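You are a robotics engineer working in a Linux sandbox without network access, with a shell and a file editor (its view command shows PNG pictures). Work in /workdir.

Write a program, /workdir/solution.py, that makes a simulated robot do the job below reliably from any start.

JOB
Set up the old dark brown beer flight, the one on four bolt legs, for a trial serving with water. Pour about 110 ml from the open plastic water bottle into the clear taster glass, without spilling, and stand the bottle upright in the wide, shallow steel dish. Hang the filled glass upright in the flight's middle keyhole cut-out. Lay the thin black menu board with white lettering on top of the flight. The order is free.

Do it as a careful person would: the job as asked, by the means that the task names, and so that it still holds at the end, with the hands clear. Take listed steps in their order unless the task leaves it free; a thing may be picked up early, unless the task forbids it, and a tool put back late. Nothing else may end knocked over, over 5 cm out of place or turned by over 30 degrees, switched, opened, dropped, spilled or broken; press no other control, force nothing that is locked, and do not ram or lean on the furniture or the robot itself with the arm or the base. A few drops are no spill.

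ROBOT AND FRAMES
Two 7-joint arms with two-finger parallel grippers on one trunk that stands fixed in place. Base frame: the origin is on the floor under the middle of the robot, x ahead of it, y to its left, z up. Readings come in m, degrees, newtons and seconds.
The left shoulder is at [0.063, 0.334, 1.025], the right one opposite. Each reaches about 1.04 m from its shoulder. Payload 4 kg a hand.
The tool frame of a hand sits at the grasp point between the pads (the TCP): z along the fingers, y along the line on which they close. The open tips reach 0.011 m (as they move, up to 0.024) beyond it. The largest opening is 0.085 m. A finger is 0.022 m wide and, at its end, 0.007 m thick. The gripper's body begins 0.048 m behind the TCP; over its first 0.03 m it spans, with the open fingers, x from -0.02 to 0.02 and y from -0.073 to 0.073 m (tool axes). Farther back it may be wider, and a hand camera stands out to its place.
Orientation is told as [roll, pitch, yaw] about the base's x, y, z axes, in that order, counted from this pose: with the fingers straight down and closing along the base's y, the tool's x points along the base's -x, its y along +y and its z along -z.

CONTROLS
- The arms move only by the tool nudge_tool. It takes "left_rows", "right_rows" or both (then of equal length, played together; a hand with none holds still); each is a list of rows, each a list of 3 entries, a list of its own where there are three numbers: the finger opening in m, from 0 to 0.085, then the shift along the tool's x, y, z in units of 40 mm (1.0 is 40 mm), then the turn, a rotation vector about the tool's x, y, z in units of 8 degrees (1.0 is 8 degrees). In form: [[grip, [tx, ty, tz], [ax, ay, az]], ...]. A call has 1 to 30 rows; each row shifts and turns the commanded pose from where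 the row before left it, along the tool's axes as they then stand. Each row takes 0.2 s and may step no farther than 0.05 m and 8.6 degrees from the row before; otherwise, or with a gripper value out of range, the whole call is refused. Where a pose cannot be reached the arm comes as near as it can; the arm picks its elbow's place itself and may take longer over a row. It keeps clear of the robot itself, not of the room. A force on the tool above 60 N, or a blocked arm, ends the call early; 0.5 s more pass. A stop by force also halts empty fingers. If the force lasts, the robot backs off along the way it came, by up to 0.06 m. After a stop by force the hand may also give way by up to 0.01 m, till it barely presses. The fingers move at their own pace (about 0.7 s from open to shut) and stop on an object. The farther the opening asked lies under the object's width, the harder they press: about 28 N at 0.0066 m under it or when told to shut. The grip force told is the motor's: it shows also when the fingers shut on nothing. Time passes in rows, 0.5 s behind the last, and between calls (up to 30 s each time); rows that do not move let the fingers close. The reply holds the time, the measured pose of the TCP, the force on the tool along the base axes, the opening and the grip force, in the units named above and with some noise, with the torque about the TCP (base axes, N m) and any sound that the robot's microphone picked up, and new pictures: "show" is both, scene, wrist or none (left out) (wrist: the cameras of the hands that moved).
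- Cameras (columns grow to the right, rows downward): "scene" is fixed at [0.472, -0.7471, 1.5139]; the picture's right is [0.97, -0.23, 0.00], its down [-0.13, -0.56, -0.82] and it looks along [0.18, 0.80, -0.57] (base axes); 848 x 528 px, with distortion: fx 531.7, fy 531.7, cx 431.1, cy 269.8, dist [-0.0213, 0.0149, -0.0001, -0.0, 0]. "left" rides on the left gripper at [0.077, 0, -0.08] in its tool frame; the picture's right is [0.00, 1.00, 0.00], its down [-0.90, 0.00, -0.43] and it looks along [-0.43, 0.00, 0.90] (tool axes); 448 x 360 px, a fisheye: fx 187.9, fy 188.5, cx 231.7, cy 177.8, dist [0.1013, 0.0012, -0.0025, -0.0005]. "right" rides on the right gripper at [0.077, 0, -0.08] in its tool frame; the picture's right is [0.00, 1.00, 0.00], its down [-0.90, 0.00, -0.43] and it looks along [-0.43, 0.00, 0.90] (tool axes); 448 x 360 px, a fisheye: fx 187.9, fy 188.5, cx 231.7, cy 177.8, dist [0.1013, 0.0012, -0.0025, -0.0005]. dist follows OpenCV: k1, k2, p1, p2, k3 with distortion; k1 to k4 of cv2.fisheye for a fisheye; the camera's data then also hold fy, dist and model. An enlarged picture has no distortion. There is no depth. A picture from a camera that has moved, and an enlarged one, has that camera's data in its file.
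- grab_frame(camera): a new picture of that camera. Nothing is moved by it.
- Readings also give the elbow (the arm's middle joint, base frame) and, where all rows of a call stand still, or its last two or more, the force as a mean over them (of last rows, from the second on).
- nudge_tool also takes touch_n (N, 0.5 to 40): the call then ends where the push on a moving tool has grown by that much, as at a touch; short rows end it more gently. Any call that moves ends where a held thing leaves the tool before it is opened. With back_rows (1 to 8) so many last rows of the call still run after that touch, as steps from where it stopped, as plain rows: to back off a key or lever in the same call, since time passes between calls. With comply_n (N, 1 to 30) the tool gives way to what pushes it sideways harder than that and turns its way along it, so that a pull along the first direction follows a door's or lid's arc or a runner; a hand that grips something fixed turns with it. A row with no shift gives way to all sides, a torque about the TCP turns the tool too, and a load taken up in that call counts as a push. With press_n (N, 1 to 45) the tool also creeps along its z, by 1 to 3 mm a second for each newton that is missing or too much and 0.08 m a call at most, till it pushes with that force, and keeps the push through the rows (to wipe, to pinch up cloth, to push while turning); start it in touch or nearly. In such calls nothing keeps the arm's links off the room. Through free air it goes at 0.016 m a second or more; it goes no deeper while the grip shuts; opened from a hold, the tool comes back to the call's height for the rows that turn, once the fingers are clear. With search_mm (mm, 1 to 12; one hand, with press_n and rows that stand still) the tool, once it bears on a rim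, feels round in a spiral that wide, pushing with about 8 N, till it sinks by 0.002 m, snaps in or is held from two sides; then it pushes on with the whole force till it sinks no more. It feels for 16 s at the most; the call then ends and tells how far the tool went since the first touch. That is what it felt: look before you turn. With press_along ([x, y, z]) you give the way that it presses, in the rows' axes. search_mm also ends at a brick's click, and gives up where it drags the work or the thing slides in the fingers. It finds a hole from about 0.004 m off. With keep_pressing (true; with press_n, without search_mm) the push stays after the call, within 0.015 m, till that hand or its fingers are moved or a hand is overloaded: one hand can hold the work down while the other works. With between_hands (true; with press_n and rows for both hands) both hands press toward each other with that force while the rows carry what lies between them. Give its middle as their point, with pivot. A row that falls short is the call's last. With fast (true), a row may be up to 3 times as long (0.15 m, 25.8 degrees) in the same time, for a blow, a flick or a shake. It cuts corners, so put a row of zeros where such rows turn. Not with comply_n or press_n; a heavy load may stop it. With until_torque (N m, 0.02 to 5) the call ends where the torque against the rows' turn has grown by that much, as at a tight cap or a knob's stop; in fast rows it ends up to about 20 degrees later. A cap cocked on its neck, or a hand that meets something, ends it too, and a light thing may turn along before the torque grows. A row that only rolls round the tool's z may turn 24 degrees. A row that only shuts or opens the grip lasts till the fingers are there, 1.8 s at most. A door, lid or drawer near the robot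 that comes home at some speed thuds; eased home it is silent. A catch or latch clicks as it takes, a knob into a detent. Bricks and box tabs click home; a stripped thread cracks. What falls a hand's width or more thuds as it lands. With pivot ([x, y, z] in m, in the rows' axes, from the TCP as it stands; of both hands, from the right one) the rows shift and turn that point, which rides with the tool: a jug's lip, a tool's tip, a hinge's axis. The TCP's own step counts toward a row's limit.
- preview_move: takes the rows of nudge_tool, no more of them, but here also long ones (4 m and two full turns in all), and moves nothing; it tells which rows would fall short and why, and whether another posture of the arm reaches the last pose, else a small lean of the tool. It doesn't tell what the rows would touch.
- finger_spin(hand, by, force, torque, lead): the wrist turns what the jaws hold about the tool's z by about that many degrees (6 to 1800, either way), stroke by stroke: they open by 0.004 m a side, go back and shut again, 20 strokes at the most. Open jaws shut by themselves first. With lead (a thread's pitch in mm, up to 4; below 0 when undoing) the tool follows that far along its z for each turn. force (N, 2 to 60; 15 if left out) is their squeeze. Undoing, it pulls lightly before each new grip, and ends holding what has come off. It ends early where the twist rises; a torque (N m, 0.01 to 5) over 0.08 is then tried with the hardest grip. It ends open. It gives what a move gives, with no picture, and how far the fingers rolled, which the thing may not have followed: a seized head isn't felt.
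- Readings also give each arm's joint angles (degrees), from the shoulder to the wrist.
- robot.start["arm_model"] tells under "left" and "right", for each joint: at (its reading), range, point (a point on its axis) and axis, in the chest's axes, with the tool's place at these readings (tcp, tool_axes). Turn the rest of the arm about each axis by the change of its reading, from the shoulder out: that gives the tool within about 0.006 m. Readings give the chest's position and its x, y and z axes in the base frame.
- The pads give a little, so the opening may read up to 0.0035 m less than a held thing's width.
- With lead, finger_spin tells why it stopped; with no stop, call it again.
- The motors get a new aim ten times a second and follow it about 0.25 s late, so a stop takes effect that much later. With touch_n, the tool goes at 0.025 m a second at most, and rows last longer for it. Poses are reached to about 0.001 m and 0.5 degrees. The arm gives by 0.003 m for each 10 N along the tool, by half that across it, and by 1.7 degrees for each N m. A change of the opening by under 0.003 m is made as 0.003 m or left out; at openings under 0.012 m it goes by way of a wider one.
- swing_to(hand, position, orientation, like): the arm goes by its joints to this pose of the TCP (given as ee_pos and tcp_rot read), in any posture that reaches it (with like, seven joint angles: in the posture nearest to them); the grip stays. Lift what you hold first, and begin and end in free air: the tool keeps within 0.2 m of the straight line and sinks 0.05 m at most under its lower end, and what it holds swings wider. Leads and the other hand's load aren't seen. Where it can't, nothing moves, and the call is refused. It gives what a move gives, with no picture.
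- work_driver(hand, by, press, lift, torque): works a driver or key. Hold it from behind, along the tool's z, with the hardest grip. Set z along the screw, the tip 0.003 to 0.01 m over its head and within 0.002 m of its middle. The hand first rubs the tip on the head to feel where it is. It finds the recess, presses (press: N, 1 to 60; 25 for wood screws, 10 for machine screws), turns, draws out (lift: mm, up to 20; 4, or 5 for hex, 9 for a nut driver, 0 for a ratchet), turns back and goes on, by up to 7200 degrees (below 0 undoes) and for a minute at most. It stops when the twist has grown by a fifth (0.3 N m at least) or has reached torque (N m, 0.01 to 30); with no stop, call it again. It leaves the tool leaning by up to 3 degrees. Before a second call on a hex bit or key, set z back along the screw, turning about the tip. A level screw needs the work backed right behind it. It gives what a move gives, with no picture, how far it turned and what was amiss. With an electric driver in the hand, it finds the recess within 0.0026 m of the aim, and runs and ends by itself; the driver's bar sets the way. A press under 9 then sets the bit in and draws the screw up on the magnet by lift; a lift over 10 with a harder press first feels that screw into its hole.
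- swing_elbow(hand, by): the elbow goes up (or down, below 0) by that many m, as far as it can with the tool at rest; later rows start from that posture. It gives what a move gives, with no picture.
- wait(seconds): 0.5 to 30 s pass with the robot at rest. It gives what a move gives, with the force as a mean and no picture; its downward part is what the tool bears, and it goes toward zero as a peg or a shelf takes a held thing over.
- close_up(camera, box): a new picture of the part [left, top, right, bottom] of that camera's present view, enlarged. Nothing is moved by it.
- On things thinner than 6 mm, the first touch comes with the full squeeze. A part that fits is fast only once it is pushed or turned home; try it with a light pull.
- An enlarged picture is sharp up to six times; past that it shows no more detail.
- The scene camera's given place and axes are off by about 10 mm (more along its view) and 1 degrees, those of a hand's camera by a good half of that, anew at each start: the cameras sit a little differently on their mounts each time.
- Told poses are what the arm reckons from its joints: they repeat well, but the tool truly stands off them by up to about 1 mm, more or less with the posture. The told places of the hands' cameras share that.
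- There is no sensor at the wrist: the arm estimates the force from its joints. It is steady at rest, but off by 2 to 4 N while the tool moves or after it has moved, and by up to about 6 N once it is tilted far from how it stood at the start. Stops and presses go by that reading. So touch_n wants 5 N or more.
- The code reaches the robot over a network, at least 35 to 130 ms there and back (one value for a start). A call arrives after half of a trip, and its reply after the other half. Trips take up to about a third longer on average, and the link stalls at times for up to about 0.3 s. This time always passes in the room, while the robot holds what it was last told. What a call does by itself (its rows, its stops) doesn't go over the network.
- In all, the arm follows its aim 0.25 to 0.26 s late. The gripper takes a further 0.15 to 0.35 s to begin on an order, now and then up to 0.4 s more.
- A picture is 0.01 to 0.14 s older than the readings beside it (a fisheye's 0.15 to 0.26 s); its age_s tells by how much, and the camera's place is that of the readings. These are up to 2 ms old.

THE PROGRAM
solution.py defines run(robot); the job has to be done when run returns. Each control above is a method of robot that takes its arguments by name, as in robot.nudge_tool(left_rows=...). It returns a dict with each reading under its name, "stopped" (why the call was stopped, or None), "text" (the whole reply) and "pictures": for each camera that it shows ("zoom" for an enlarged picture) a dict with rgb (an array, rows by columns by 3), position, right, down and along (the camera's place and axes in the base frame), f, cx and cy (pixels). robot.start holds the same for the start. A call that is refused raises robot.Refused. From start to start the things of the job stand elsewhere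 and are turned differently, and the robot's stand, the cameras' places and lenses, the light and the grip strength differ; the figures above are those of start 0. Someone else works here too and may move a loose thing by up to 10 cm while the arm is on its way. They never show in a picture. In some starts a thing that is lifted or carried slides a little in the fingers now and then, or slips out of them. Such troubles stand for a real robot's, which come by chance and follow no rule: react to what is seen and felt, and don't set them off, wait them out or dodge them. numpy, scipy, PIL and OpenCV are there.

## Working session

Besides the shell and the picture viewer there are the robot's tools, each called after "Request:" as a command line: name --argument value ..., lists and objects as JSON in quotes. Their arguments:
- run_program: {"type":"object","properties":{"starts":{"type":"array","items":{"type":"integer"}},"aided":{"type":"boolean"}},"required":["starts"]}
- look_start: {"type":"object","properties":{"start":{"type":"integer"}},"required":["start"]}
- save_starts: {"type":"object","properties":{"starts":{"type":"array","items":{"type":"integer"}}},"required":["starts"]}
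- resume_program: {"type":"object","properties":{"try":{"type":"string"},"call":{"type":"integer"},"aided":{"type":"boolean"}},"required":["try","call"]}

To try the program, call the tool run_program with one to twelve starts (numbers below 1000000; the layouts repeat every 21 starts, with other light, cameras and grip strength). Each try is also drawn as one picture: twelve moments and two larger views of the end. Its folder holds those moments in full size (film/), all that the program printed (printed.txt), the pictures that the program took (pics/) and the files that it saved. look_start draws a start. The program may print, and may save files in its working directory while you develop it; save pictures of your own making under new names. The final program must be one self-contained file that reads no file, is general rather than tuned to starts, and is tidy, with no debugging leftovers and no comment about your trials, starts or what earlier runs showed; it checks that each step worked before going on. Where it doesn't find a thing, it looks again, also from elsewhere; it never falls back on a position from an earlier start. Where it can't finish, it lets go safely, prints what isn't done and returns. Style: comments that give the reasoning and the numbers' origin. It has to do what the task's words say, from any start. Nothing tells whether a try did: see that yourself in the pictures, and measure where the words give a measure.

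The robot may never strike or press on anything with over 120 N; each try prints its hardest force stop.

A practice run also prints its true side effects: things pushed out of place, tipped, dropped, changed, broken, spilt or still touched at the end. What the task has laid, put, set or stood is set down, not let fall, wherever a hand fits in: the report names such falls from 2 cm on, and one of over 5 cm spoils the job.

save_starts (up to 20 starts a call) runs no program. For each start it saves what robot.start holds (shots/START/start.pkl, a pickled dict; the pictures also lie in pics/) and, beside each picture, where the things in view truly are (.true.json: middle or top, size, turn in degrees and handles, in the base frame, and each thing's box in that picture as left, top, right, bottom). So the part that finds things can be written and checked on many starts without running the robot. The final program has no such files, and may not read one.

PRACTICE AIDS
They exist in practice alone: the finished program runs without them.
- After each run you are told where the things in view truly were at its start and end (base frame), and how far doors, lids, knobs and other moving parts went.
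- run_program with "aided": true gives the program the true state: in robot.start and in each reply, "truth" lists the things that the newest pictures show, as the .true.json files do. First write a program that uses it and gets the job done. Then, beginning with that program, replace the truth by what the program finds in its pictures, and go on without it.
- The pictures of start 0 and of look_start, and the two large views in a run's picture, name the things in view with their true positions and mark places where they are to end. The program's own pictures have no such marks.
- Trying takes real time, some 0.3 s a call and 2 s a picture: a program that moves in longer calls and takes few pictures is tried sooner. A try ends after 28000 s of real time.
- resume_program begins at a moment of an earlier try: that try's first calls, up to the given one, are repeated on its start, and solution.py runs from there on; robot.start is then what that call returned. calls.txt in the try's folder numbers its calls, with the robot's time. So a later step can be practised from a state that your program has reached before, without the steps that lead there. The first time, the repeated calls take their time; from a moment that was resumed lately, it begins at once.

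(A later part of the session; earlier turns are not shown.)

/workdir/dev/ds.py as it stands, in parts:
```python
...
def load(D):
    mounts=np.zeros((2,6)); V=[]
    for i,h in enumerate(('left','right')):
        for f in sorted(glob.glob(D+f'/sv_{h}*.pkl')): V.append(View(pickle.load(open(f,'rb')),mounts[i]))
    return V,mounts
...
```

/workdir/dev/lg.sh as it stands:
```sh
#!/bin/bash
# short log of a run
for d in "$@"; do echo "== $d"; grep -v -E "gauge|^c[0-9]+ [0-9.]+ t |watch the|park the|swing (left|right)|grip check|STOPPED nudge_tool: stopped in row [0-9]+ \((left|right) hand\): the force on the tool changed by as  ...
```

Request:
run_program --starts '[5,6,8,10,12,14]' --aided true

```text
start 5: the program ran to its end; ended at 339 s after 226 calls; force stops 0; side effects: none; picture: runs/018_start5/film.png
truly, at the start (base frame, m): water bottle middle [0.81, -0.154, 0.966], turned -122.0 degrees; taster glass middle [0.505, -0.049, 0.913], turned 2.0 degrees; steel parts dish middle [0.479, -0.265, 0.881], turned 108.0 degrees; old beer flight second keyhole top [0.752, 0.1, 0.906], turned -90.0 degrees; menu board middle [0.55, 0.18, 0.881], turned -90.0 degrees; old beer flight middle [0.783, 0.1, 0.959], turned -90.0 degrees; cherry offcut middle [0.55, 0.18, 0.87], turned -90.0 degrees; work light button middle [0.66, 0.418, 1.153], slid to -0.0 (shut 0.0, open 0.002); lid middle [0.5, -0.43, 0.866], turned -90.0 degrees
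truly, at the end (base frame, m): water bottle middle [0.479, -0.265, 0.98], turned -149.0 degrees; taster glass middle [0.751, 0.1, 0.961], turned 22.0 degrees; steel parts dish middle [0.479, -0.265, 0.881], turned 108.0 degrees; old beer flight second keyhole top [0.752, 0.1, 0.906], turned -90.0 degrees; menu board middle [0.819, 0.101, 0.97], turned -90.0 degrees; old beer flight middle [0.783, 0.1, 0.959], turned -90.0 degrees; grimy carriage bolt middle [0.727, 0.235, 0.917], turned -90.0 degrees; small-headed carriage bolt middle [0.725, -0.033, 0.917], turned -90.0 degrees; grimy carriage bolt middle [0.841, -0.025, 0.917], turned -90.0 degrees; grimy carriage bolt middle [0.843, 0.233, 0.917], turned -90.0 degrees; cherry offcut middle [0.55, 0.18, 0.87], turned -90.0 degrees; first toolbox latch middle [0.956, 0.162, 0.958], turned to -0.0 degrees (shut 0.0, open 80.0); lid middle [0.5, -0.43, 0.866], turned -90.0 degrees; second toolbox latch middle [0.956, -0.072, 0.958], turned to -0.0 degrees (shut 0.0, open 80.0); toolbox handle middle [1.052, 0.045, 1.021], turned to -0.0 degrees (shut 0.0, open 90.0); sandpaper strip middle [0.913, -0.041, 0.86], its own corners [[0.907, 0.019, 0.86], [0.88, -0.092, 0.86], [0.919, -0.102, 0.861], [0.946, 0.01, 0.86]], 100% lying open
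truly, parts that move: work light button slides from 0 (shut) to 2 (open) mm: -0 at the start, -0 to -0 on the way, -0 at the end; first toolbox latch turns from 0 (shut) to 80 (open) degrees: -0 at the start, -0 to -0 on the way, -0 at the end; second toolbox latch turns from 0 (shut) to 80 (open) degrees: -0 at the start, -0 to -0 on the way, -0 at the end; toolbox handle turns from 0 (shut) to 90 (open) degrees: -0 at the start, -0 to -0 on the way, -0 at the end; top tool drawer slides from 0 (shut) to 360 (open) mm: 0 at the start, 0 to 0 on the way, 0 at the end; middle tool drawer slides from 0 (shut) to 360 (open) mm: 0 at the start, 0 to 0 on the way, 0 at the end; toolbox lid turns from 0 (shut) to 100 (open) degrees: -0 at the start, -0 to -0 on the way, -0 at the end; top supply drawer slides from 0 (shut) to 360 (open) mm: 0 at the start, 0 to 0 on the way, 0 at the end
Done, with 113 ml in the glass.

start 6: the program ran to its end; ended at 335 s after 200 calls; force stops 0; side effects: none; picture: runs/018_start6/film.png
truly, at the start (base frame, m): water bottle middle [0.753, -0.111, 0.966], turned -113.0 degrees; taster glass middle [0.649, 0.038, 0.913], turned -99.0 degrees; steel parts dish middle [0.494, -0.06, 0.881], turned -45.0 degrees; old beer flight second keyhole top [0.752, 0.15, 0.906], turned -90.0 degrees; menu board middle [0.55, 0.23, 0.881], turned -90.0 degrees; old beer flight middle [0.783, 0.15, 0.959], turned -90.0 degrees; cherry offcut middle [0.55, 0.23, 0.87], turned -90.0 degrees; lid middle [0.5, -0.38, 0.866], turned -90.0 degrees; work light button middle [0.66, 0.468, 1.153], slid to -0.0 (shut 0.0, open 0.002)
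truly, at the end (base frame, m): water bottle middle [0.494, -0.057, 0.98], turned -83.0 degrees; taster glass middle [0.75, 0.149, 0.96], turned -78.0 degrees; steel parts dish middle [0.494, -0.06, 0.881], turned -45.0 degrees; old beer flight second keyhole top [0.752, 0.149, 0.906], turned -90.0 degrees; menu board middle [0.817, 0.151, 0.97], turned -90.0 degrees; old beer flight middle [0.783, 0.15, 0.959], turned -90.0 degrees; small-headed carriage bolt middle [0.725, 0.017, 0.917], turned -90.0 degrees; grimy carriage bolt middle [0.727, 0.284, 0.917], turned -90.0 degrees; grimy carriage bolt middle [0.841, 0.025, 0.917], turned -90.0 degrees; grimy carriage bolt middle [0.843, 0.282, 0.917], turned -90.0 degrees; work light button middle [0.66, 0.468, 1.153], slid to -0.0 (shut 0.0, open 0.002); cherry offcut middle [0.55, 0.23, 0.87], turned -90.0 degrees; first toolbox latch middle [0.956, 0.212, 0.958], turned to -0.0 degrees (shut 0.0, open 80.0); lid middle [0.5, -0.38, 0.866], turned -90.0 degrees; second toolbox latch middle [0.956, -0.022, 0.958], turned to -0.0 degrees (shut 0.0, open 80.0); toolbox handle middle [1.052, 0.095, 1.021], turned to -0.0 degrees (shut 0.0, open 90.0)
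truly, parts that move: work light button slides from 0 (shut) to 2 (open) mm: -0 at the start, -0 to -0 on the way, -0 at the end; first toolbox latch turns from 0 (shut) to 80 (open) degrees: -0 at the start, -0 to -0 on the way, -0 at the end; second toolbox latch turns from 0 (shut) to 80 (open) degrees: -0 at the start, -0 to -0 on the way, -0 at the end; toolbox handle turns from 0 (shut) to 90 (open) degrees: -0 at the start, -0 to -0 on the way, -0 at the end; top tool drawer slides from 0 (shut) to 360 (open) mm: 0 at the start, 0 to 0 on the way, 0 at the end; middle tool drawer slides from 0 (shut) to 360 (open) mm: 0 at the start, 0 to 0 on the way, 0 at the end; toolbox lid turns from 0 (shut) to 100 (open) degrees: -0 at the start, -0 to -0 on the way, -0 at the end
Done, with 106 ml in the glass.

start 8: the program ran to its end; ended at 344 s after 228 calls; force stops 0; side effects: none; picture: runs/018_start8/film.png
truly, at the start (base frame, m): water bottle middle [0.802, -0.058, 0.966], turned 57.0 degrees; taster glass middle [0.523, 0.046, 0.913], turned 142.0 degrees; steel parts dish middle [0.611, -0.124, 0.881], turned 20.0 degrees; old beer flight second keyhole top [0.802, 0.15, 0.906], turned -90.0 degrees; menu board middle [0.6, 0.23, 0.881], turned -90.0 degrees; old beer flight middle [0.833, 0.15, 0.959], turned -90.0 degrees; cherry offcut middle [0.6, 0.23, 0.87], turned -90.0 degrees; lid middle [0.55, -0.38, 0.866], turned -90.0 degrees
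truly, at the end (base frame, m): water bottle middle [0.612, -0.126, 0.98], turned 68.0 degrees; taster glass middle [0.801, 0.15, 0.963], turned 143.0 degrees; steel parts dish middle [0.611, -0.124, 0.881], turned 20.0 degrees; old beer flight second keyhole top [0.801, 0.15, 0.906], turned -90.0 degrees; menu board middle [0.87, 0.149, 0.97], turned -90.0 degrees; old beer flight middle [0.833, 0.15, 0.959], turned -90.0 degrees; grimy carriage bolt middle [0.777, 0.284, 0.917], turned -90.0 degrees; small-headed carriage bolt middle [0.775, 0.017, 0.917], turned -90.0 degrees; grimy carriage bolt middle [0.891, 0.025, 0.917], turned -90.0 degrees; grimy carriage bolt middle [0.893, 0.283, 0.917], turned -90.0 degrees; cherry offcut middle [0.6, 0.23, 0.87], turned -90.0 degrees; first toolbox latch middle [1.006, 0.211, 0.958], turned to -0.0 degrees (shut 0.0, open 80.0); lid middle [0.55, -0.38, 0.866], turned -90.0 degrees; second toolbox latch middle [1.006, -0.022, 0.958], turned to -0.0 degrees (shut 0.0, open 80.0); sandpaper strip middle [0.963, 0.008, 0.86], its own corners [[0.957, 0.069, 0.86], [0.93, -0.043, 0.86], [0.968, -0.052, 0.861], [0.996, 0.059, 0.86]], 100% lying open; thin walnut strip middle [0.993, 0.045, 0.863], turned -91.0 degrees
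truly, parts that move: first toolbox latch turns from 0 (shut) to 80 (open) degrees: -0 at the start, -0 to -0 on the way, -0 at the end; second toolbox latch turns from 0 (shut) to 80 (open) degrees: -0 at the start, -0 to -0 on the way, -0 at the end; top tool drawer slides from 0 (shut) to 360 (open) mm: 0 at the start, 0 to 0 on the way, 0 at the end; middle tool drawer slides from 0 (shut) to 360 (open) mm: 0 at the start, 0 to 0 on the way, 0 at the end; toolbox lid turns from 0 (shut) to 100 (open) degrees: -0 at the start, -0 to -0 on the way, -0 at the end; toolbox handle turns from 0 (shut) to 90 (open) degrees: -0 at the start, -0 to -0 on the way, -0 at the end; work light button slides from 0 (shut) to 2 (open) mm: -0 at the start, -0 to -0 on the way, -0 at the end; top supply drawer slides from 0 (shut) to 360 (open) mm: 0 at the start, 0 to 0 on the way, 0 at the end
Done, with 110 ml in the glass.

start 10: the program ran to its end; ended at 327 s after 210 calls; force stops 0; side effects: none; picture: runs/018_start10/film.png
truly, at the start (base frame, m): water bottle middle [0.74, -0.054, 0.966], turned 108.0 degrees; taster glass middle [0.636, 0.016, 0.913], turned 158.0 degrees; steel parts dish middle [0.538, -0.247, 0.881], turned -41.0 degrees; old beer flight second keyhole top [0.802, 0.15, 0.906], turned -90.0 degrees; menu board middle [0.6, 0.23, 0.881], turned -90.0 degrees; old beer flight middle [0.833, 0.15, 0.959], turned -90.0 degrees; cherry offcut middle [0.6, 0.23, 0.87], turned -90.0 degrees; lid middle [0.55, -0.38, 0.866], turned -90.0 degrees
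truly, at the end (base frame, m): water bottle middle [0.538, -0.244, 0.98], turned 56.0 degrees; taster glass middle [0.801, 0.149, 0.96], turned 178.0 degrees; steel parts dish middle [0.538, -0.247, 0.881], turned -41.0 degrees; old beer flight second keyhole top [0.801, 0.149, 0.906], turned -90.0 degrees; menu board middle [0.87, 0.147, 0.97], turned -90.0 degrees; old beer flight middle [0.832, 0.15, 0.959], turned -90.0 degrees; small-headed carriage bolt middle [0.775, 0.016, 0.917], turned -90.0 degrees; grimy carriage bolt middle [0.777, 0.284, 0.917], turned -90.0 degrees; grimy carriage bolt middle [0.891, 0.025, 0.917], turned -90.0 degrees; grimy carriage bolt middle [0.892, 0.282, 0.917], turned -90.0 degrees; cherry offcut middle [0.6, 0.23, 0.87], turned -90.0 degrees; first toolbox latch middle [1.006, 0.212, 0.958], turned to -0.0 degrees (shut 0.0, open 80.0); second toolbox latch middle [1.006, -0.022, 0.958], turned to -0.0 degrees (shut 0.0, open 80.0); lid middle [0.55, -0.38, 0.866], turned -90.0 degrees; toolbox handle middle [1.102, 0.095, 1.021], turned to -0.0 degrees (shut 0.0, open 90.0); sandpaper strip middle [0.963, 0.009, 0.86], its own corners [[0.957, 0.069, 0.86], [0.93, -0.042, 0.86], [0.969, -0.052, 0.861], [0.996, 0.06, 0.86]], 100% lying open
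truly, parts that move: first toolbox latch turns from 0 (shut) to 80 (open) degrees: -0 at the start, -0 to -0 on the way, -0 at the end; second toolbox latch turns from 0 (shut) to 80 (open) degrees: -0 at the start, -0 to -0 on the way, -0 at the end; top tool drawer slides from 0 (shut) to 360 (open) mm: 0 at the start, 0 to 0 on the way, 0 at the end; middle tool drawer slides from 0 (shut) to 360 (open) mm: 0 at the start, 0 to 0 on the way, 0 at the end; toolbox lid turns from 0 (shut) to 100 (open) degrees: -0 at the start, -0 to -0 on the way, -0 at the end; toolbox handle turns from 0 (shut) to 90 (open) degrees: -0 at the start, -0 to -0 on the way, -0 at the end; top supply drawer slides from 0 (shut) to 360 (open) mm: 0 at the start, 0 to 0 on the way, 0 at the end
Done, with 106 ml in the glass.

start 12: the program ran to its end; ended at 363 s after 229 calls; force stops 0; side effects: none; picture: runs/018_start12/film.png
truly, at the start (base frame, m): water bottle middle [0.764, -0.081, 0.966], turned 134.0 degrees; taster glass middle [0.633, 0.115, 0.913], turned 13.0 degrees; steel parts dish middle [0.526, -0.187, 0.881], turned -24.0 degrees; old beer flight second keyhole top [0.752, 0.15, 0.906], turned -90.0 degrees; menu board middle [0.55, 0.23, 0.881], turned -90.0 degrees; old beer flight middle [0.783, 0.15, 0.959], turned -90.0 degrees; cherry offcut middle [0.55, 0.23, 0.87], turned -90.0 degrees; lid middle [0.5, -0.38, 0.866], turned -90.0 degrees
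truly, at the end (base frame, m): water bottle middle [0.526, -0.187, 0.98], turned 110.0 degrees; taster glass middle [0.751, 0.15, 0.963], turned 13.0 degrees; steel parts dish middle [0.526, -0.187, 0.881], turned -24.0 degrees; old beer flight second keyhole top [0.751, 0.15, 0.906], turned -90.0 degrees; menu board middle [0.817, 0.151, 0.97], turned -90.0 degrees; old beer flight middle [0.782, 0.15, 0.959], turned -90.0 degrees; grimy carriage bolt middle [0.727, 0.285, 0.917], turned -90.0 degrees; small-headed carriage bolt middle [0.725, 0.017, 0.917], turned -90.0 degrees; grimy carriage bolt middle [0.843, 0.283, 0.917], turned -90.0 degrees; grimy carriage bolt middle [0.841, 0.025, 0.917], turned -90.0 degrees; first toolbox latch middle [0.956, 0.212, 0.958], turned to -0.0 degrees (shut 0.0, open 80.0); cherry offcut middle [0.55, 0.23, 0.87], turned -90.0 degrees; toolbox handle middle [1.052, 0.095, 1.021], turned to -0.0 degrees (shut 0.0, open 90.0); second toolbox latch middle [0.956, -0.022, 0.958], turned to -0.0 degrees (shut 0.0, open 80.0); sandpaper strip middle [0.913, 0.008, 0.86], its own corners [[0.907, 0.069, 0.86], [0.88, -0.043, 0.86], [0.918, -0.052, 0.861], [0.946, 0.059, 0.86]], 100% lying open; toolbox lid middle [1.064, 0.095, 0.988], turned to -0.0 degrees (shut 0.0, open 100.0)
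truly, parts that move: first toolbox latch turns from 0 (shut) to 80 (open) degrees: -0 at the start, -0 to -0 on the way, -0 at the end; second toolbox latch turns from 0 (shut) to 80 (open) degrees: -0 at the start, -0 to -0 on the way, -0 at the end; toolbox handle turns from 0 (shut) to 90 (open) degrees: -0 at the start, -0 to -0 on the way, -0 at the end; top tool drawer slides from 0 (shut) to 360 (open) mm: 0 at the start, 0 to 0 on the way, 0 at the end; middle tool drawer slides from 0 (shut) to 360 (open) mm: 0 at the start, 0 to 0 on the way, 0 at the end; toolbox lid turns from 0 (shut) to 100 (open) degrees: -0 at the start, -0 to -0 on the way, -0 at the end; top supply drawer slides from 0 (shut) to 360 (open) mm: 0 at the start, 0 to 0 on the way, 0 at the end
Trouble while trying to lay the menu board on the flight: the left arm stopped: stopped in row 6 (left hand): the held thing left the tool; the commanded pose is now the measured one.
Trouble while trying to hang the glass: the left arm stopped: it fell short by 0.010 m and 0 degrees.
Done, with 109 ml in the glass.

start 14: the program ran to its end; ended at 337 s after 210 calls; force stops 0; side effects: none; picture: runs/018_start14/film.png
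truly, at the start (base frame, m): water bottle middle [0.764, -0.024, 0.966], turned 177.0 degrees; taster glass middle [0.504, 0.041, 0.913], turned 138.0 degrees; steel parts dish middle [0.537, -0.151, 0.881], turned -120.0 degrees; old beer flight second keyhole top [0.752, 0.2, 0.906], turned -90.0 degrees; menu board middle [0.55, 0.28, 0.881], turned -90.0 degrees; old beer flight middle [0.783, 0.2, 0.959], turned -90.0 degrees; lid middle [0.5, -0.33, 0.866], turned -90.0 degrees; cherry offcut middle [0.55, 0.28, 0.87], turned -90.0 degrees
truly, at the end (base frame, m): water bottle middle [0.537, -0.15, 0.98], turned 151.0 degrees; taster glass middle [0.751, 0.2, 0.962], turned 148.0 degrees; steel parts dish middle [0.537, -0.151, 0.881], turned -120.0 degrees; old beer flight second keyhole top [0.752, 0.2, 0.906], turned -90.0 degrees; menu board middle [0.819, 0.201, 0.97], turned -89.0 degrees; old beer flight middle [0.783, 0.2, 0.959], turned -90.0 degrees; small-headed carriage bolt middle [0.725, 0.067, 0.917], turned -90.0 degrees; grimy carriage bolt middle [0.727, 0.334, 0.917], turned -90.0 degrees; grimy carriage bolt middle [0.841, 0.075, 0.917], turned -90.0 degrees; grimy carriage bolt middle [0.843, 0.333, 0.917], turned -90.0 degrees; cherry offcut middle [0.55, 0.28, 0.87], turned -90.0 degrees; first toolbox latch middle [0.956, 0.262, 0.958], turned to -0.0 degrees (shut 0.0, open 80.0); lid middle [0.5, -0.33, 0.866], turned -90.0 degrees; second toolbox latch middle [0.956, 0.028, 0.958], turned to -0.0 degrees (shut 0.0, open 80.0); toolbox handle middle [1.052, 0.145, 1.021], turned to -0.0 degrees (shut 0.0, open 90.0); sandpaper strip middle [0.913, 0.058, 0.86], its own corners [[0.907, 0.119, 0.86], [0.88, 0.007, 0.86], [0.919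, -0.002, 0.861], [0.946, 0.109, 0.86]], 100% lying open
truly, parts that move: second toolbox latch turns from 0 (shut) to 80 (open) degrees: -0 at the start, -0 to -0 on the way, -0 at the end; first toolbox latch turns from 0 (shut) to 80 (open) degrees: -0 at the start, -0 to -0 on the way, -0 at the end; top tool drawer slides from 0 (shut) to 360 (open) mm: 0 at the start, 0 to 0 on the way, 0 at the end; middle tool drawer slides from 0 (shut) to 360 (open) mm: 0 at the start, 0 to 0 on the way, 0 at the end; toolbox lid turns from 0 (shut) to 100 (open) degrees: -0 at the start, -0 to -0 on the way, -0 at the end; toolbox handle turns from 0 (shut) to 90 (open) degrees: -0 at the start, -0 to -0 on the way, -0 at the end; top supply drawer slides from 0 (shut) to 360 (open) mm: 0 at the start, 0 to 0 on the way, 0 at the end
Done, with 106 ml in the glass.
```

```bash
cd /workdir; dev/lg.sh 018_start12; for r in 5 6 8 10 14; do dev/lg.sh 018_start$r | grep -E "==|down:|in hand|ring|glass score|^[0-9.]+/|detect (glass|bottle) at 0.(9|87)|Trouble|SOUND" | sed -E 's/^c[0-9]+ [0-9.]+ //; s/width [0-9.]+//'; done
```

```text
== 018_start12
c26 43.8 bench 0.8608
c26 43.8 [1] detect flight at 0.861: 0.82 / 0.51 err [-1.1 -1. 0.8] tilt 0
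c26 43.8 [2] detect dish at 0.861: 1.26 / 0.00 err [-1. 0. 0.8] tilt 0
c26 43.8 [3] detect bottle at 0.861: 0.77 / 0.27 err [-0.6 0. 1.3] tilt 0
c26 43.8 [4] detect menu board at 0.881: 1.78 / 1.54 err [ 0.4 -0.6 0.8] tilt 0
c26 43.8 [5] detect glass at 0.861: 0.58 / 0.25 err [0. 0.4 0.3] tilt 0
c27 77.2 take the menu board: 10 of 12, cost 0.7
c27 77.2 grip az -90 pitch 65 
c31 86.5 [6] detect menu board at 0.881: 2.12 / 1.76 err [0.3 0. 0.8] tilt 0
c34 88.9 [7] detect menu board at 0.881: 2.00 / 1.69 err [ 0.3 -0.8 0.8] tilt 0
c36 92.4 width 0.0500 force 43.9
c37 94.2 STOPPED nudge_tool: stopped in row 6 (left hand): the held thing left the tool; the commanded pose is now the measured one
c37 94.2 Trouble while trying to lay the menu board on the flight: the left arm stopped: stopped in row 6 (left hand): the held thing left the tool; the commanded pose is
c39 98.8 look for the menu board: 69 of 117, cost 0.5
c42 102.4 look for the menu board: 69 of 117, cost 1.2
c47 112.8 [8] detect menu board at 0.881: 2.01 / 1.48 err [ 0.4 -0.4 0.8] tilt 0
c47 112.8 take the menu board: 10 of 12, cost 0.7
c47 112.8 grip az -89 pitch 65 
c51 125.7 [9] detect menu board at 0.881: 2.15 / 1.68 err [ 0.4 -0.4 0.8] tilt 0
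c54 128.1 [10] detect menu board at 0.881: 2.06 / 1.66 err [ 0. -1.1 0.8] tilt 0
c56 131.8 width 0.0500 force 43.9
c57 133.5 put the menu board down: 19 of 162, cost 12.3
c57 133.5 put spot 5 level 0.14 swerve 0.00 az -54 lean 20
c58 140.6 route cost 0.0; watch az 20 pitch 45 at [0.61 0.09 1.17] cost 0.8
c62 146.2 [11] detect flight at 0.861: 0.71 / 0.50 err [-1. 0. 0.8] tilt 0
c65 152.3 down: short 0.0005 push [-0.6 -0.1 0.6] 
c69 156.5 [12] detect menu board at 0.970: 1.14 / 0.90 err [ 0.6 -0.7 0.8] tilt 0
c72 167.3 take the bottle: 42 of 80, cost 1.4
c72 167.3 grip az 11 pitch 20 
c76 175.9 [13] detect bottle at 0.861: 1.01 / 0.00 err [-1.8 0.4 1.3] tilt 0
c79 178.3 [14] detect bottle at 0.861: 0.92 / 0.00 err [-2.4 0.4 1.3] tilt 0
c82 180.6 [15] detect bottle at 0.861: 0.98 / 0.34 err [-2.4 0.8 1.3] tilt 0
c84 184.5 width 0.0600 force 43.7
c85 186.2 pour: 29 of 144, cost 1.1
c85 186.2 route cost 1.2; watch az -75 pitch 20 at [0.59 0.26 0.96] cost 0.7
c89 196.8 [16] detect glass at 0.861: 0.64 / 0.00 err [-0.6 3.4 0.3] tilt 0
c89 196.8 pour heading 75 hand -70
c93 203.9 ring 1.00 neck 0.67
c93 203.9 [17] in hand bottle shift [-0.7 -1.8 4.8] turn 0.0 width 0.0600 err [ 1.1 2. -0.3] tilt 1
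c94 203.9 [18] detect glass at 0.861: 0.65 / 0.00 err [-0.6 3.4 0.3] tilt 0
c99 211.3 ring 0.97 neck 0.63
c99 211.3 [19] in hand bottle shift [ 1.2 0.9 -1.1] turn 1.0 width 0.0600 err [-0.1 2.2 -0.1] tilt 46
c100 211.3 [20] detect glass at 0.861: 0.61 / 0.00 err [-1. 3. 0.3] tilt 0
c105 216.7 ring 1.00 neck 0.66
c105 216.7 [21] in hand bottle shift [ 0.3 -0. -0. ] turn 1.0 width 0.0600 err [ 0.3 2. -1.1] tilt 70
c106 216.7 [22] detect glass at 0.861: 0.58 / 0.00 err [-0.6 3. 0.3] tilt 0
c175 265.0 put the bottle down: 90 of 171, cost 1.2
c175 265.0 put spot 2 level 0.07 swerve 0.00 az -25 lean 0
c176 271.6 route cost 0.0; watch az -80 pitch 45 at [0.48 0.07 1.17] cost 1.3
c180 278.8 [54] detect dish at 0.861: 1.14 / 0.52 err [-0.4 1. 0.8] tilt 0
c183 280.0 ring 0.96 neck 0.79
c183 280.0 [55] in hand bottle shift [-6.7 0.1 -5.3] turn 2.0 width 0.0580 err [-1.1 1.7 -0. ] tilt 2
c187 284.3 ring 0.96 neck 0.82
c187 284.3 [56] in hand bottle shift [ 0.2 -0.1 0.2] turn 0.0 width 0.0580 err [-1. 0.9 0.2] tilt 1
c189 289.2 down: short -0.0019 push [ 0.5 -0.1 2.7] 
c193 294.2 [57] detect bottle at 0.876: 0.82 / 0.42 err [-2.3 1.8 2.3] tilt 0
c198 311.7 take the glass: 41 of 60, cost 1.0
c198 311.7 grip az -40 pitch 35 
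c202 319.6 [58] detect glass at 0.861: 0.73 / 0.19 err [-1.2 1. 0.3] tilt 0
c205 322.0 [59] detect glass at 0.861: 0.81 / 0.16 err [-0.6 0.4 0.3] tilt 0
c207 325.9 width 0.0644 force 43.8
c208 327.6 put the glass down: 68 of 117, cost 2.8
c208 327.6 put spot 4 level 0.14 swerve 0.00 az -40 lean 0
c209 332.5 route cost 0.0; watch az 40 pitch 30 at [ 0.58 -0.02 1.17] cost 1.3
c213 338.9 [60] detect flight at 0.861: 0.86 / 0.57 err [-2.6 -0.4 0.8] tilt 0
c216 341.6 glass score 0.62
c216 341.6 [61] in hand glass shift [-0.4 -0. 0.4] turn 0.4 width 0.0644 err [-0.3 -0. -0.5] tilt 0
c220 347.0 glass score 0.59
c220 347.0 [62] in hand glass shift [-0.9 -0.2 0.4] turn 0.4 width 0.0644 err [-0.3 -0.1 -1. ] tilt 0
c222 351.6 down: short 0.0055 push [0.6 1.2 2. ] 
c224 353.7 down: short 0.0053 push [2.2 1.3 7.7] 
c226 355.8 down: short 0.0046 push [ 1. 1.1 11.6] 
c228 360.5 Trouble while trying to hang the glass: the left arm stopped: it fell short by 0.010 m and 0 degrees.
c229 362.5 Done, with 109 ml in the glass.
c229 362.5 end cpu 54
83/10.8 83.5/20.2 84/29.7 84/38.6 84/45.2 84/51.4 84.5/53.6 85/60.8 85.5/68.4 86/79.4 86/85.1 86/92.7 86/98.8 86/101.5 86/101.5 86/109.6 86/108.7 
== 018_start5
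put the menu board down: 20 of 162, cost 12.3
down: short 0.0001 push [0.2 1.4 0.5] 
ring 1.00 neck 0.44
[14] in hand bottle shift [ 0. 0.1 -5.2] turn 0.0  err [-0.5 -0.2 2.3] tilt 0
ring 1.00 neck 0.52
[16] in hand bottle shift [-0.9 0.2 1.3] turn 1.0  err [ 0.7 -0.2 1. ] tilt 45
ring 1.00 neck 0.62
[18] in hand bottle shift [-0.1 -0.4 -0.7] turn 1.0  err [1. 0.8 0.6] tilt 70
put the bottle down: 34 of 171, cost 1.1
ring 1.00 neck 0.52
[58] in hand bottle shift [ 0.4 0.3 -0.8] turn 0.0  err [-0.7 0.3 0.9] tilt 0
ring 1.00 neck 0.67
[59] in hand bottle shift [ 0.2 0.4 -0.4] turn 0.0  err [-0. -0.1 1.6] tilt 0
down: short 0.0001 push [0.3 0.1 2.8] 
[60] detect bottle at 0.875: 0.71 / 0.25 err [ 0.1 -1.3 1.3] tilt 0
put the glass down: 75 of 117, cost 2.7
glass score 0.60
[64] in hand glass shift [ 0.4 0.6 -0.6] turn 0.2  err [-0.6 -0.6 0.4] tilt 0
glass score 0.56
[65] in hand glass shift [ 1. 0.2 -0.7] turn 1.0  err [-0.6 0.4 0.9] tilt 0
down: short 0.0041 push [0.4 1.2 3. ] 
[66] detect glass at 0.906: 0.57 / 0.00 err [-0.1 -0.4 -2.7] tilt 1
85/9.2 85.5/17.9 86/30.9 86/39.2 86/45.9 86/51.4 86.5/52.9 87/63.8 87.5/71.5 87.5/77.8 87.5/83.5 87.5/87.6 87.5/88.5 87.5/94.4 87.5/102.3 87.5/97.1 87.5/101.5 88/102.3 88.5/105.9 88.5/108.7 88.5/113.3 
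== 018_start6
put the menu board down: 18 of 162, cost 12.3
down: short -0.0002 push [ 0. -1.1 1.1] 
ring 0.98 neck 0.76
[14] in hand bottle shift [-0.7 1.9 0.7] turn 0.5  err [ 0.1 -2.2 -0. ] tilt 1
ring 0.96 neck 0.93
[16] in hand bottle shift [-0.7 -0.6 1. ] turn 0.5  err [ 0.8 -1.5 0.5] tilt 44
ring 1.00 neck 0.74
[18] in hand bottle shift [-0. -1.2 0.8] turn 2.0  err [ 1.7 -0.4 0.3] tilt 69
put the bottle down: 57 of 171, cost 0.9
ring 0.98 neck 0.71
[48] in hand bottle shift [-0.7 -0.1 -1.8] turn 1.0  err [-0.5 -0.6 0.4] tilt 1
ring 0.92 neck 0.71
[49] in hand bottle shift [-0.3 0.7 0. ] turn 0.0  err [-0.6 -2.1 -0.2] tilt 1
down: short -0.0006 push [-0.6 -0.4 6.8] 
[50] detect bottle at 0.875: 0.91 / 0.00 err [-0.8 -1.1 1.6] tilt 0
put the glass down: 70 of 117, cost 2.7
glass score 0.58
[54] in hand glass shift [0.6 0.6 0.9] turn 0.0  err [ 0.1 -0.5 -0.2] tilt 0
glass score 0.49
[55] in hand glass shift [0.4 0.7 0.3] turn 3.2  err [ 2.4 0.1 -0.1] tilt 0
down: short 0.0021 push [-0.4 2.1 3. ] 
[56] detect glass at 0.906: 0.65 / 0.00 err [ 3.1 1.3 -1.4] tilt 3
80/3.6 80.5/8.2 81/17.9 81.5/23.7 82/32.2 82.5/42.5 83/48.0 83.5/58.6 84/63.8 84.5/77.0 84.5/86.0 84.5/92.7 84.5/97.9 84.5/103.2 84.5/107.7 84.5/105.9 
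== 018_start8
put the menu board down: 8 of 162, cost 15.4
down: short 0.0009 push [-2.6 2. 2.6] 
ring 0.94 neck 0.64
[14] in hand bottle shift [ 1. -1.3 -4.1] turn 0.0  err [-0.1 1.4 1.1] tilt 0
ring 0.91 neck 0.73
[16] in hand bottle shift [-1. -0.3 0.6] turn 0.0  err [-0.4 2.2 1.1] tilt 45
ring 0.96 neck 0.65
[18] in hand bottle shift [-0.5 0.2 0.8] turn 0.0  err [0.1 2.5 0.7] tilt 70
put the bottle down: 100 of 171, cost 1.1
ring 0.94 neck 0.56
[57] in hand bottle shift [-0.7 -0.3 -0.4] turn 0.0  err [-1.2 2. 0.5] tilt 0
ring 0.95 neck 0.58
[58] in hand bottle shift [-0.5 -0.5 -0.6] turn 0.0  err [-0.8 1.5 1.3] tilt 0
down: short 0.0013 push [ 0.7 -0.4 4. ] 
[59] detect bottle at 0.874: 0.78 / 0.00 err [-1. 0.8 0.4] tilt 0
put the glass down: 82 of 117, cost 2.6
glass score 0.54
[63] in hand glass shift [ 0.4 0.4 -0.8] turn 0.0  err [-1.1 -0.1 -0.3] tilt 0
glass score 0.48
[64] in hand glass shift [ 0.6 0.6 -1.3] turn 2.4  err [0.6 0.3 0.5] tilt 0
down: short 0.0063 push [-0.3 -1.9 2.4] 
down: short 0.0060 push [-1.7 0. 3.4] 
down: short 0.0060 push [-0.7 0.2 8.6] 
[65] detect glass at 0.905: 0.50 / 0.00 err [ 3.2 1.4 -5.6] tilt 2
84/9.7 84.5/19.0 85/30.9 85/39.2 85/46.6 85/50.7 85.5/55.7 86/61.6 86.5/68.4 87/76.2 87/86.0 87/93.6 87/98.8 87/104.1 87/104.1 86/104.1 86/104.1 86.5/105.0 87/106.8 87.5/108.7 87.5/110.5 
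== 018_start10
put the menu board down: 6 of 162, cost 15.4
down: short -0.0006 push [0.5 0.7 0.1] 
ring 0.98 neck 0.64
[14] in hand bottle shift [ 1. 1. -4.9] turn 0.0  err [-0.4 -1.2 2.9] tilt 0
ring 0.97 neck 0.65
[16] in hand bottle shift [-1.4 0.1 0.6] turn 0.5  err [-0.5 -0.4 1.6] tilt 45
ring 1.00 neck 0.60
[18] in hand bottle shift [-1.1 -1.4 -0. ] turn 0.5  err [-0.7 1.6 0.3] tilt 70
put the bottle down: 77 of 171, cost 1.3
ring 1.00 neck 0.74
[53] in hand bottle shift [-2.3 2.5 2. ] turn 0.5  err [-1. -2. -0.] tilt 1
ring 0.99 neck 0.74
[54] in hand bottle shift [-0.5 -0.7 0. ] turn 0.0  err [-1.1 -1.8 -1. ] tilt 0
down: short -0.0016 push [0.7 0.6 2.1] 
[55] detect bottle at 0.875: 0.72 / 0.00 err [-0.6 -2. 1.7] tilt 0
put the glass down: 69 of 117, cost 2.7
glass score 0.53
[59] in hand glass shift [-0.5 0.6 -1.6] turn 1.3  err [ 0.8 -0.5 1.4] tilt 0
glass score 0.51
[60] in hand glass shift [0.3 0.1 0.2] turn 1.0  err [ 0.3 -0.1 1.7] tilt 1
down: short 0.0039 push [-1.2 0.7 5.2] 
[61] detect glass at 0.906: 0.71 / 0.00 err [ 2. 1. -1.3] tilt 1
82/6.1 82.5/13.5 83/21.9 83.5/29.1 84/38.6 84/45.9 84/53.6 84.5/59.3 85/65.3 85.5/73.8 85.5/82.7 85.5/87.6 85.5/93.6 85.5/96.2 85.5/101.5 85.5/103.2 85.5/105.9 85.5/107.7 85.5/105.9 
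== 018_start14
put the menu board down: 30 of 162, cost 12.3
down: short -0.0002 push [-1.4 -0.9 0.2] 
ring 0.93 neck 0.59
[14] in hand bottle shift [1.6 0.5 3.2] turn 1.5  err [2.7 3.2 1. ] tilt 0
ring 0.94 neck 0.64
[16] in hand bottle shift [-0.6 -0.4 -0.1] turn 0.0  err [ 2.2 3.1 -0.2] tilt 45
ring 0.91 neck 0.67
[18] in hand bottle shift [-2.7 -0.5 -3.1] turn 2.0  err [-1. 0.4 0.1] tilt 70
put the bottle down: 93 of 171, cost 1.9
ring 0.99 neck 0.77
[50] in hand bottle shift [-0. -0.4 -2.4] turn 2.0  err [-1.4 1.3 0.3] tilt 2
ring 0.96 neck 0.70
[51] in hand bottle shift [-0.5 0.3 0.5] turn 0.0  err [-1.4 0.5 0. ] tilt 0
down: short 0.0002 push [-0.3 -0.1 2.5] 
[52] detect bottle at 0.875: 1.02 / 0.19 err [-0.9 -0.6 1.1] tilt 0
put the glass down: 76 of 117, cost 2.6
glass score 0.67
[56] in hand glass shift [ 1.1 0.6 -1.7] turn 0.6  err [-1.5 -0.9 0.9] tilt 0
glass score 0.64
[57] in hand glass shift [0.1 0.1 0.1] turn 0.0  err [-1.5 -1.1 1.3] tilt 0
down: short 0.0047 push [-0.2 0.9 2. ] 
[58] detect glass at 0.906: 0.65 / 0.00 err [ 0.1 -1.5 -3.9] tilt 0
83/11.9 83.5/20.2 84/29.7 84/40.5 84/48.0 84/52.9 84.5/59.3 85/62.3 85.5/69.9 86/75.4 86.5/83.5 86.5/93.6 86.5/98.8 86.5/105.0 86.5/105.9 
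```

View /workdir/runs/018_start12/film.png

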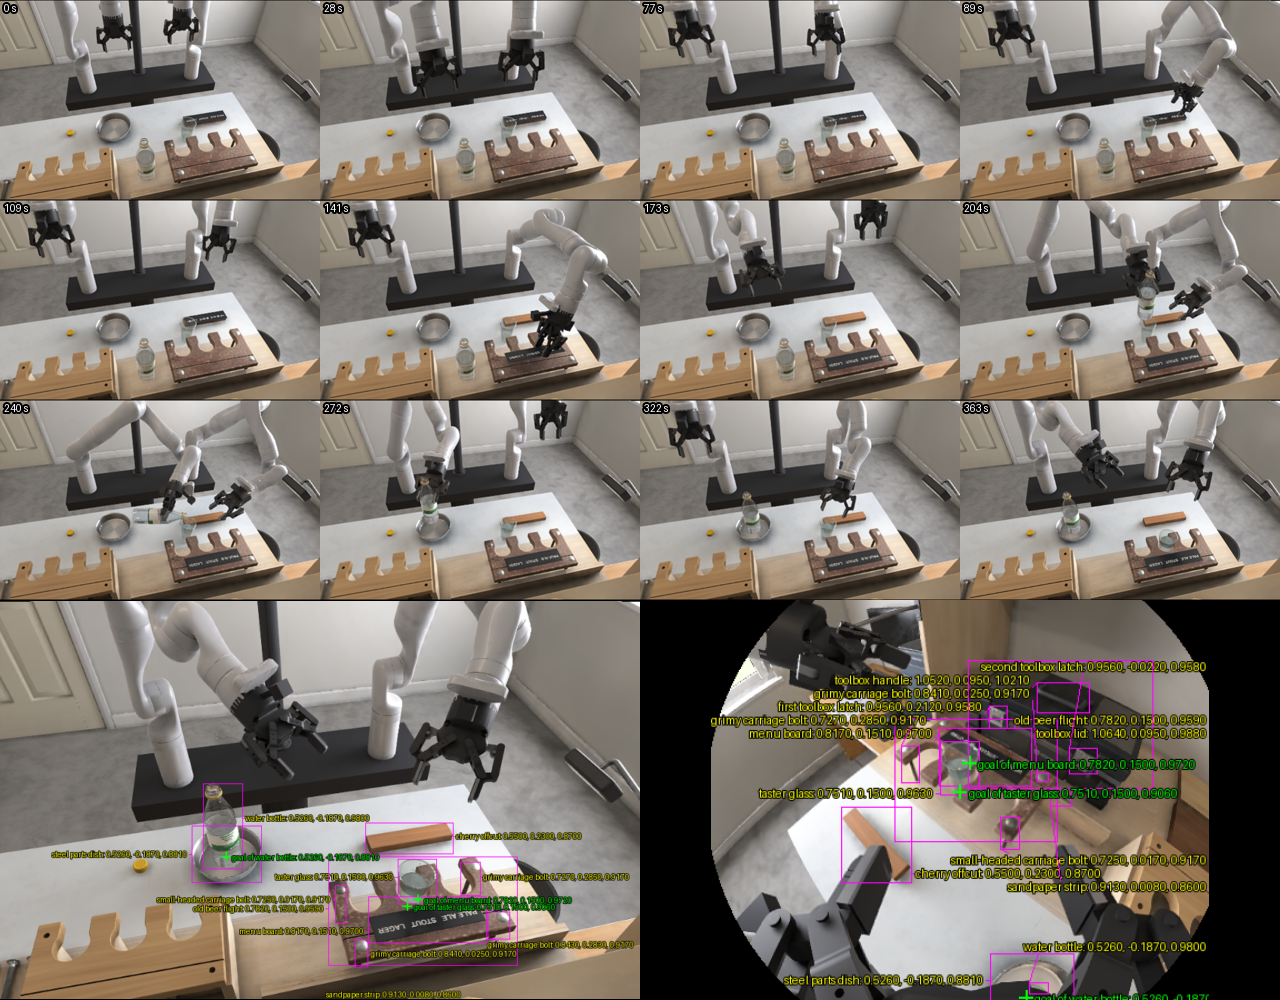

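```bash
cd /workdir; grep -A12 "c222" runs/018_start12/log.txt | cut -c1-200 | head -12; python3 - <<'E'
import pickle,glob
for D in sorted(glob.glob('/workdir/runs/018_*')):
    for f in sorted(glob.glob(D+'/n*.pkl'))[::-1]:
        d=pickle.load(open(f,'rb'))
        t=[t for t in d['truth'] or [] if t['name']=='taster glass']
        if t: print(D[-9:],{k:v for k,v in t[0].items() if k not in('box',)}); break
E
```

```text
c222 351.6 STOPPED nudge_tool: stopped in row 11 (left hand): the force on the tool changed by as much as was asked; the commanded pose now lies on the row's line, as far along as the tool got
c222 351.6 down: short 0.0055 push [0.6 1.2 2. ] joints [ -5.9  36.6 -12.2  91.8 -78.3  24.6 105.6]
c224 353.7 down: short 0.0053 push [2.2 1.3 7.7] joints [ -5.8  36.6 -12.1  91.7 -77.9  24.7 105.1]
c226 355.8 down: short 0.0046 push [ 1.   1.1 11.6] joints [ -6.1  36.8 -12.5  91.7 -78.6  24.6 106.2]
c226 355.8 grip check width 0.0644
c228 360.5 Trouble while trying to hang the glass: the left arm stopped: it fell short by 0.010 m and 0 degrees.
c229 362.5 Done, with 109 ml in the glass.
c229 362.5 end cpu 54
8_start10 {'name': 'taster glass', 'centre': [0.801, 0.149, 0.96], 'size': [0.067, 0.065, 0.105], 'yaw': 178.0, 'tilt': 1, 'foot_top_z': [0.907, 1.014]}
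8_start12 {'name': 'taster glass', 'centre': [0.75, 0.15, 0.975], 'size': [0.067, 0.065, 0.105], 'yaw': 13.0, 'tilt': 0, 'foot_top_z': [0.922, 1.027]}
8_start14 {'name': 'taster glass', 'centre': [0.751, 0.2, 0.962], 'size': [0.067, 0.065, 0.105], 'yaw': 148.0, 'tilt': 0, 'foot_top_z': [0.909, 1.015]}
18_start5 {'name': 'taster glass', 'centre': [0.751, 0.1, 0.961], 'size': [0.067, 0.065, 0.105], 'yaw': 22.0, 'tilt': 1, 'foot_top_z': [0.908, 1.014]}
18_start6 {'name': 'taster glass', 'centre': [0.75, 0.149, 0.96], 'size': [0.067, 0.065, 0.105], 'yaw': -78.0, 'tilt': 3, 'foot_top_z': [0.906, 1.015]}
18_start8 {'name': 'taster glass', 'centre': [0.801, 0.15, 0.963], 'size': [0.067, 0.065, 0.105], 'yaw': 143.0, 'tilt': 2, 'foot_top_z': [0.909, 1.017]}
```

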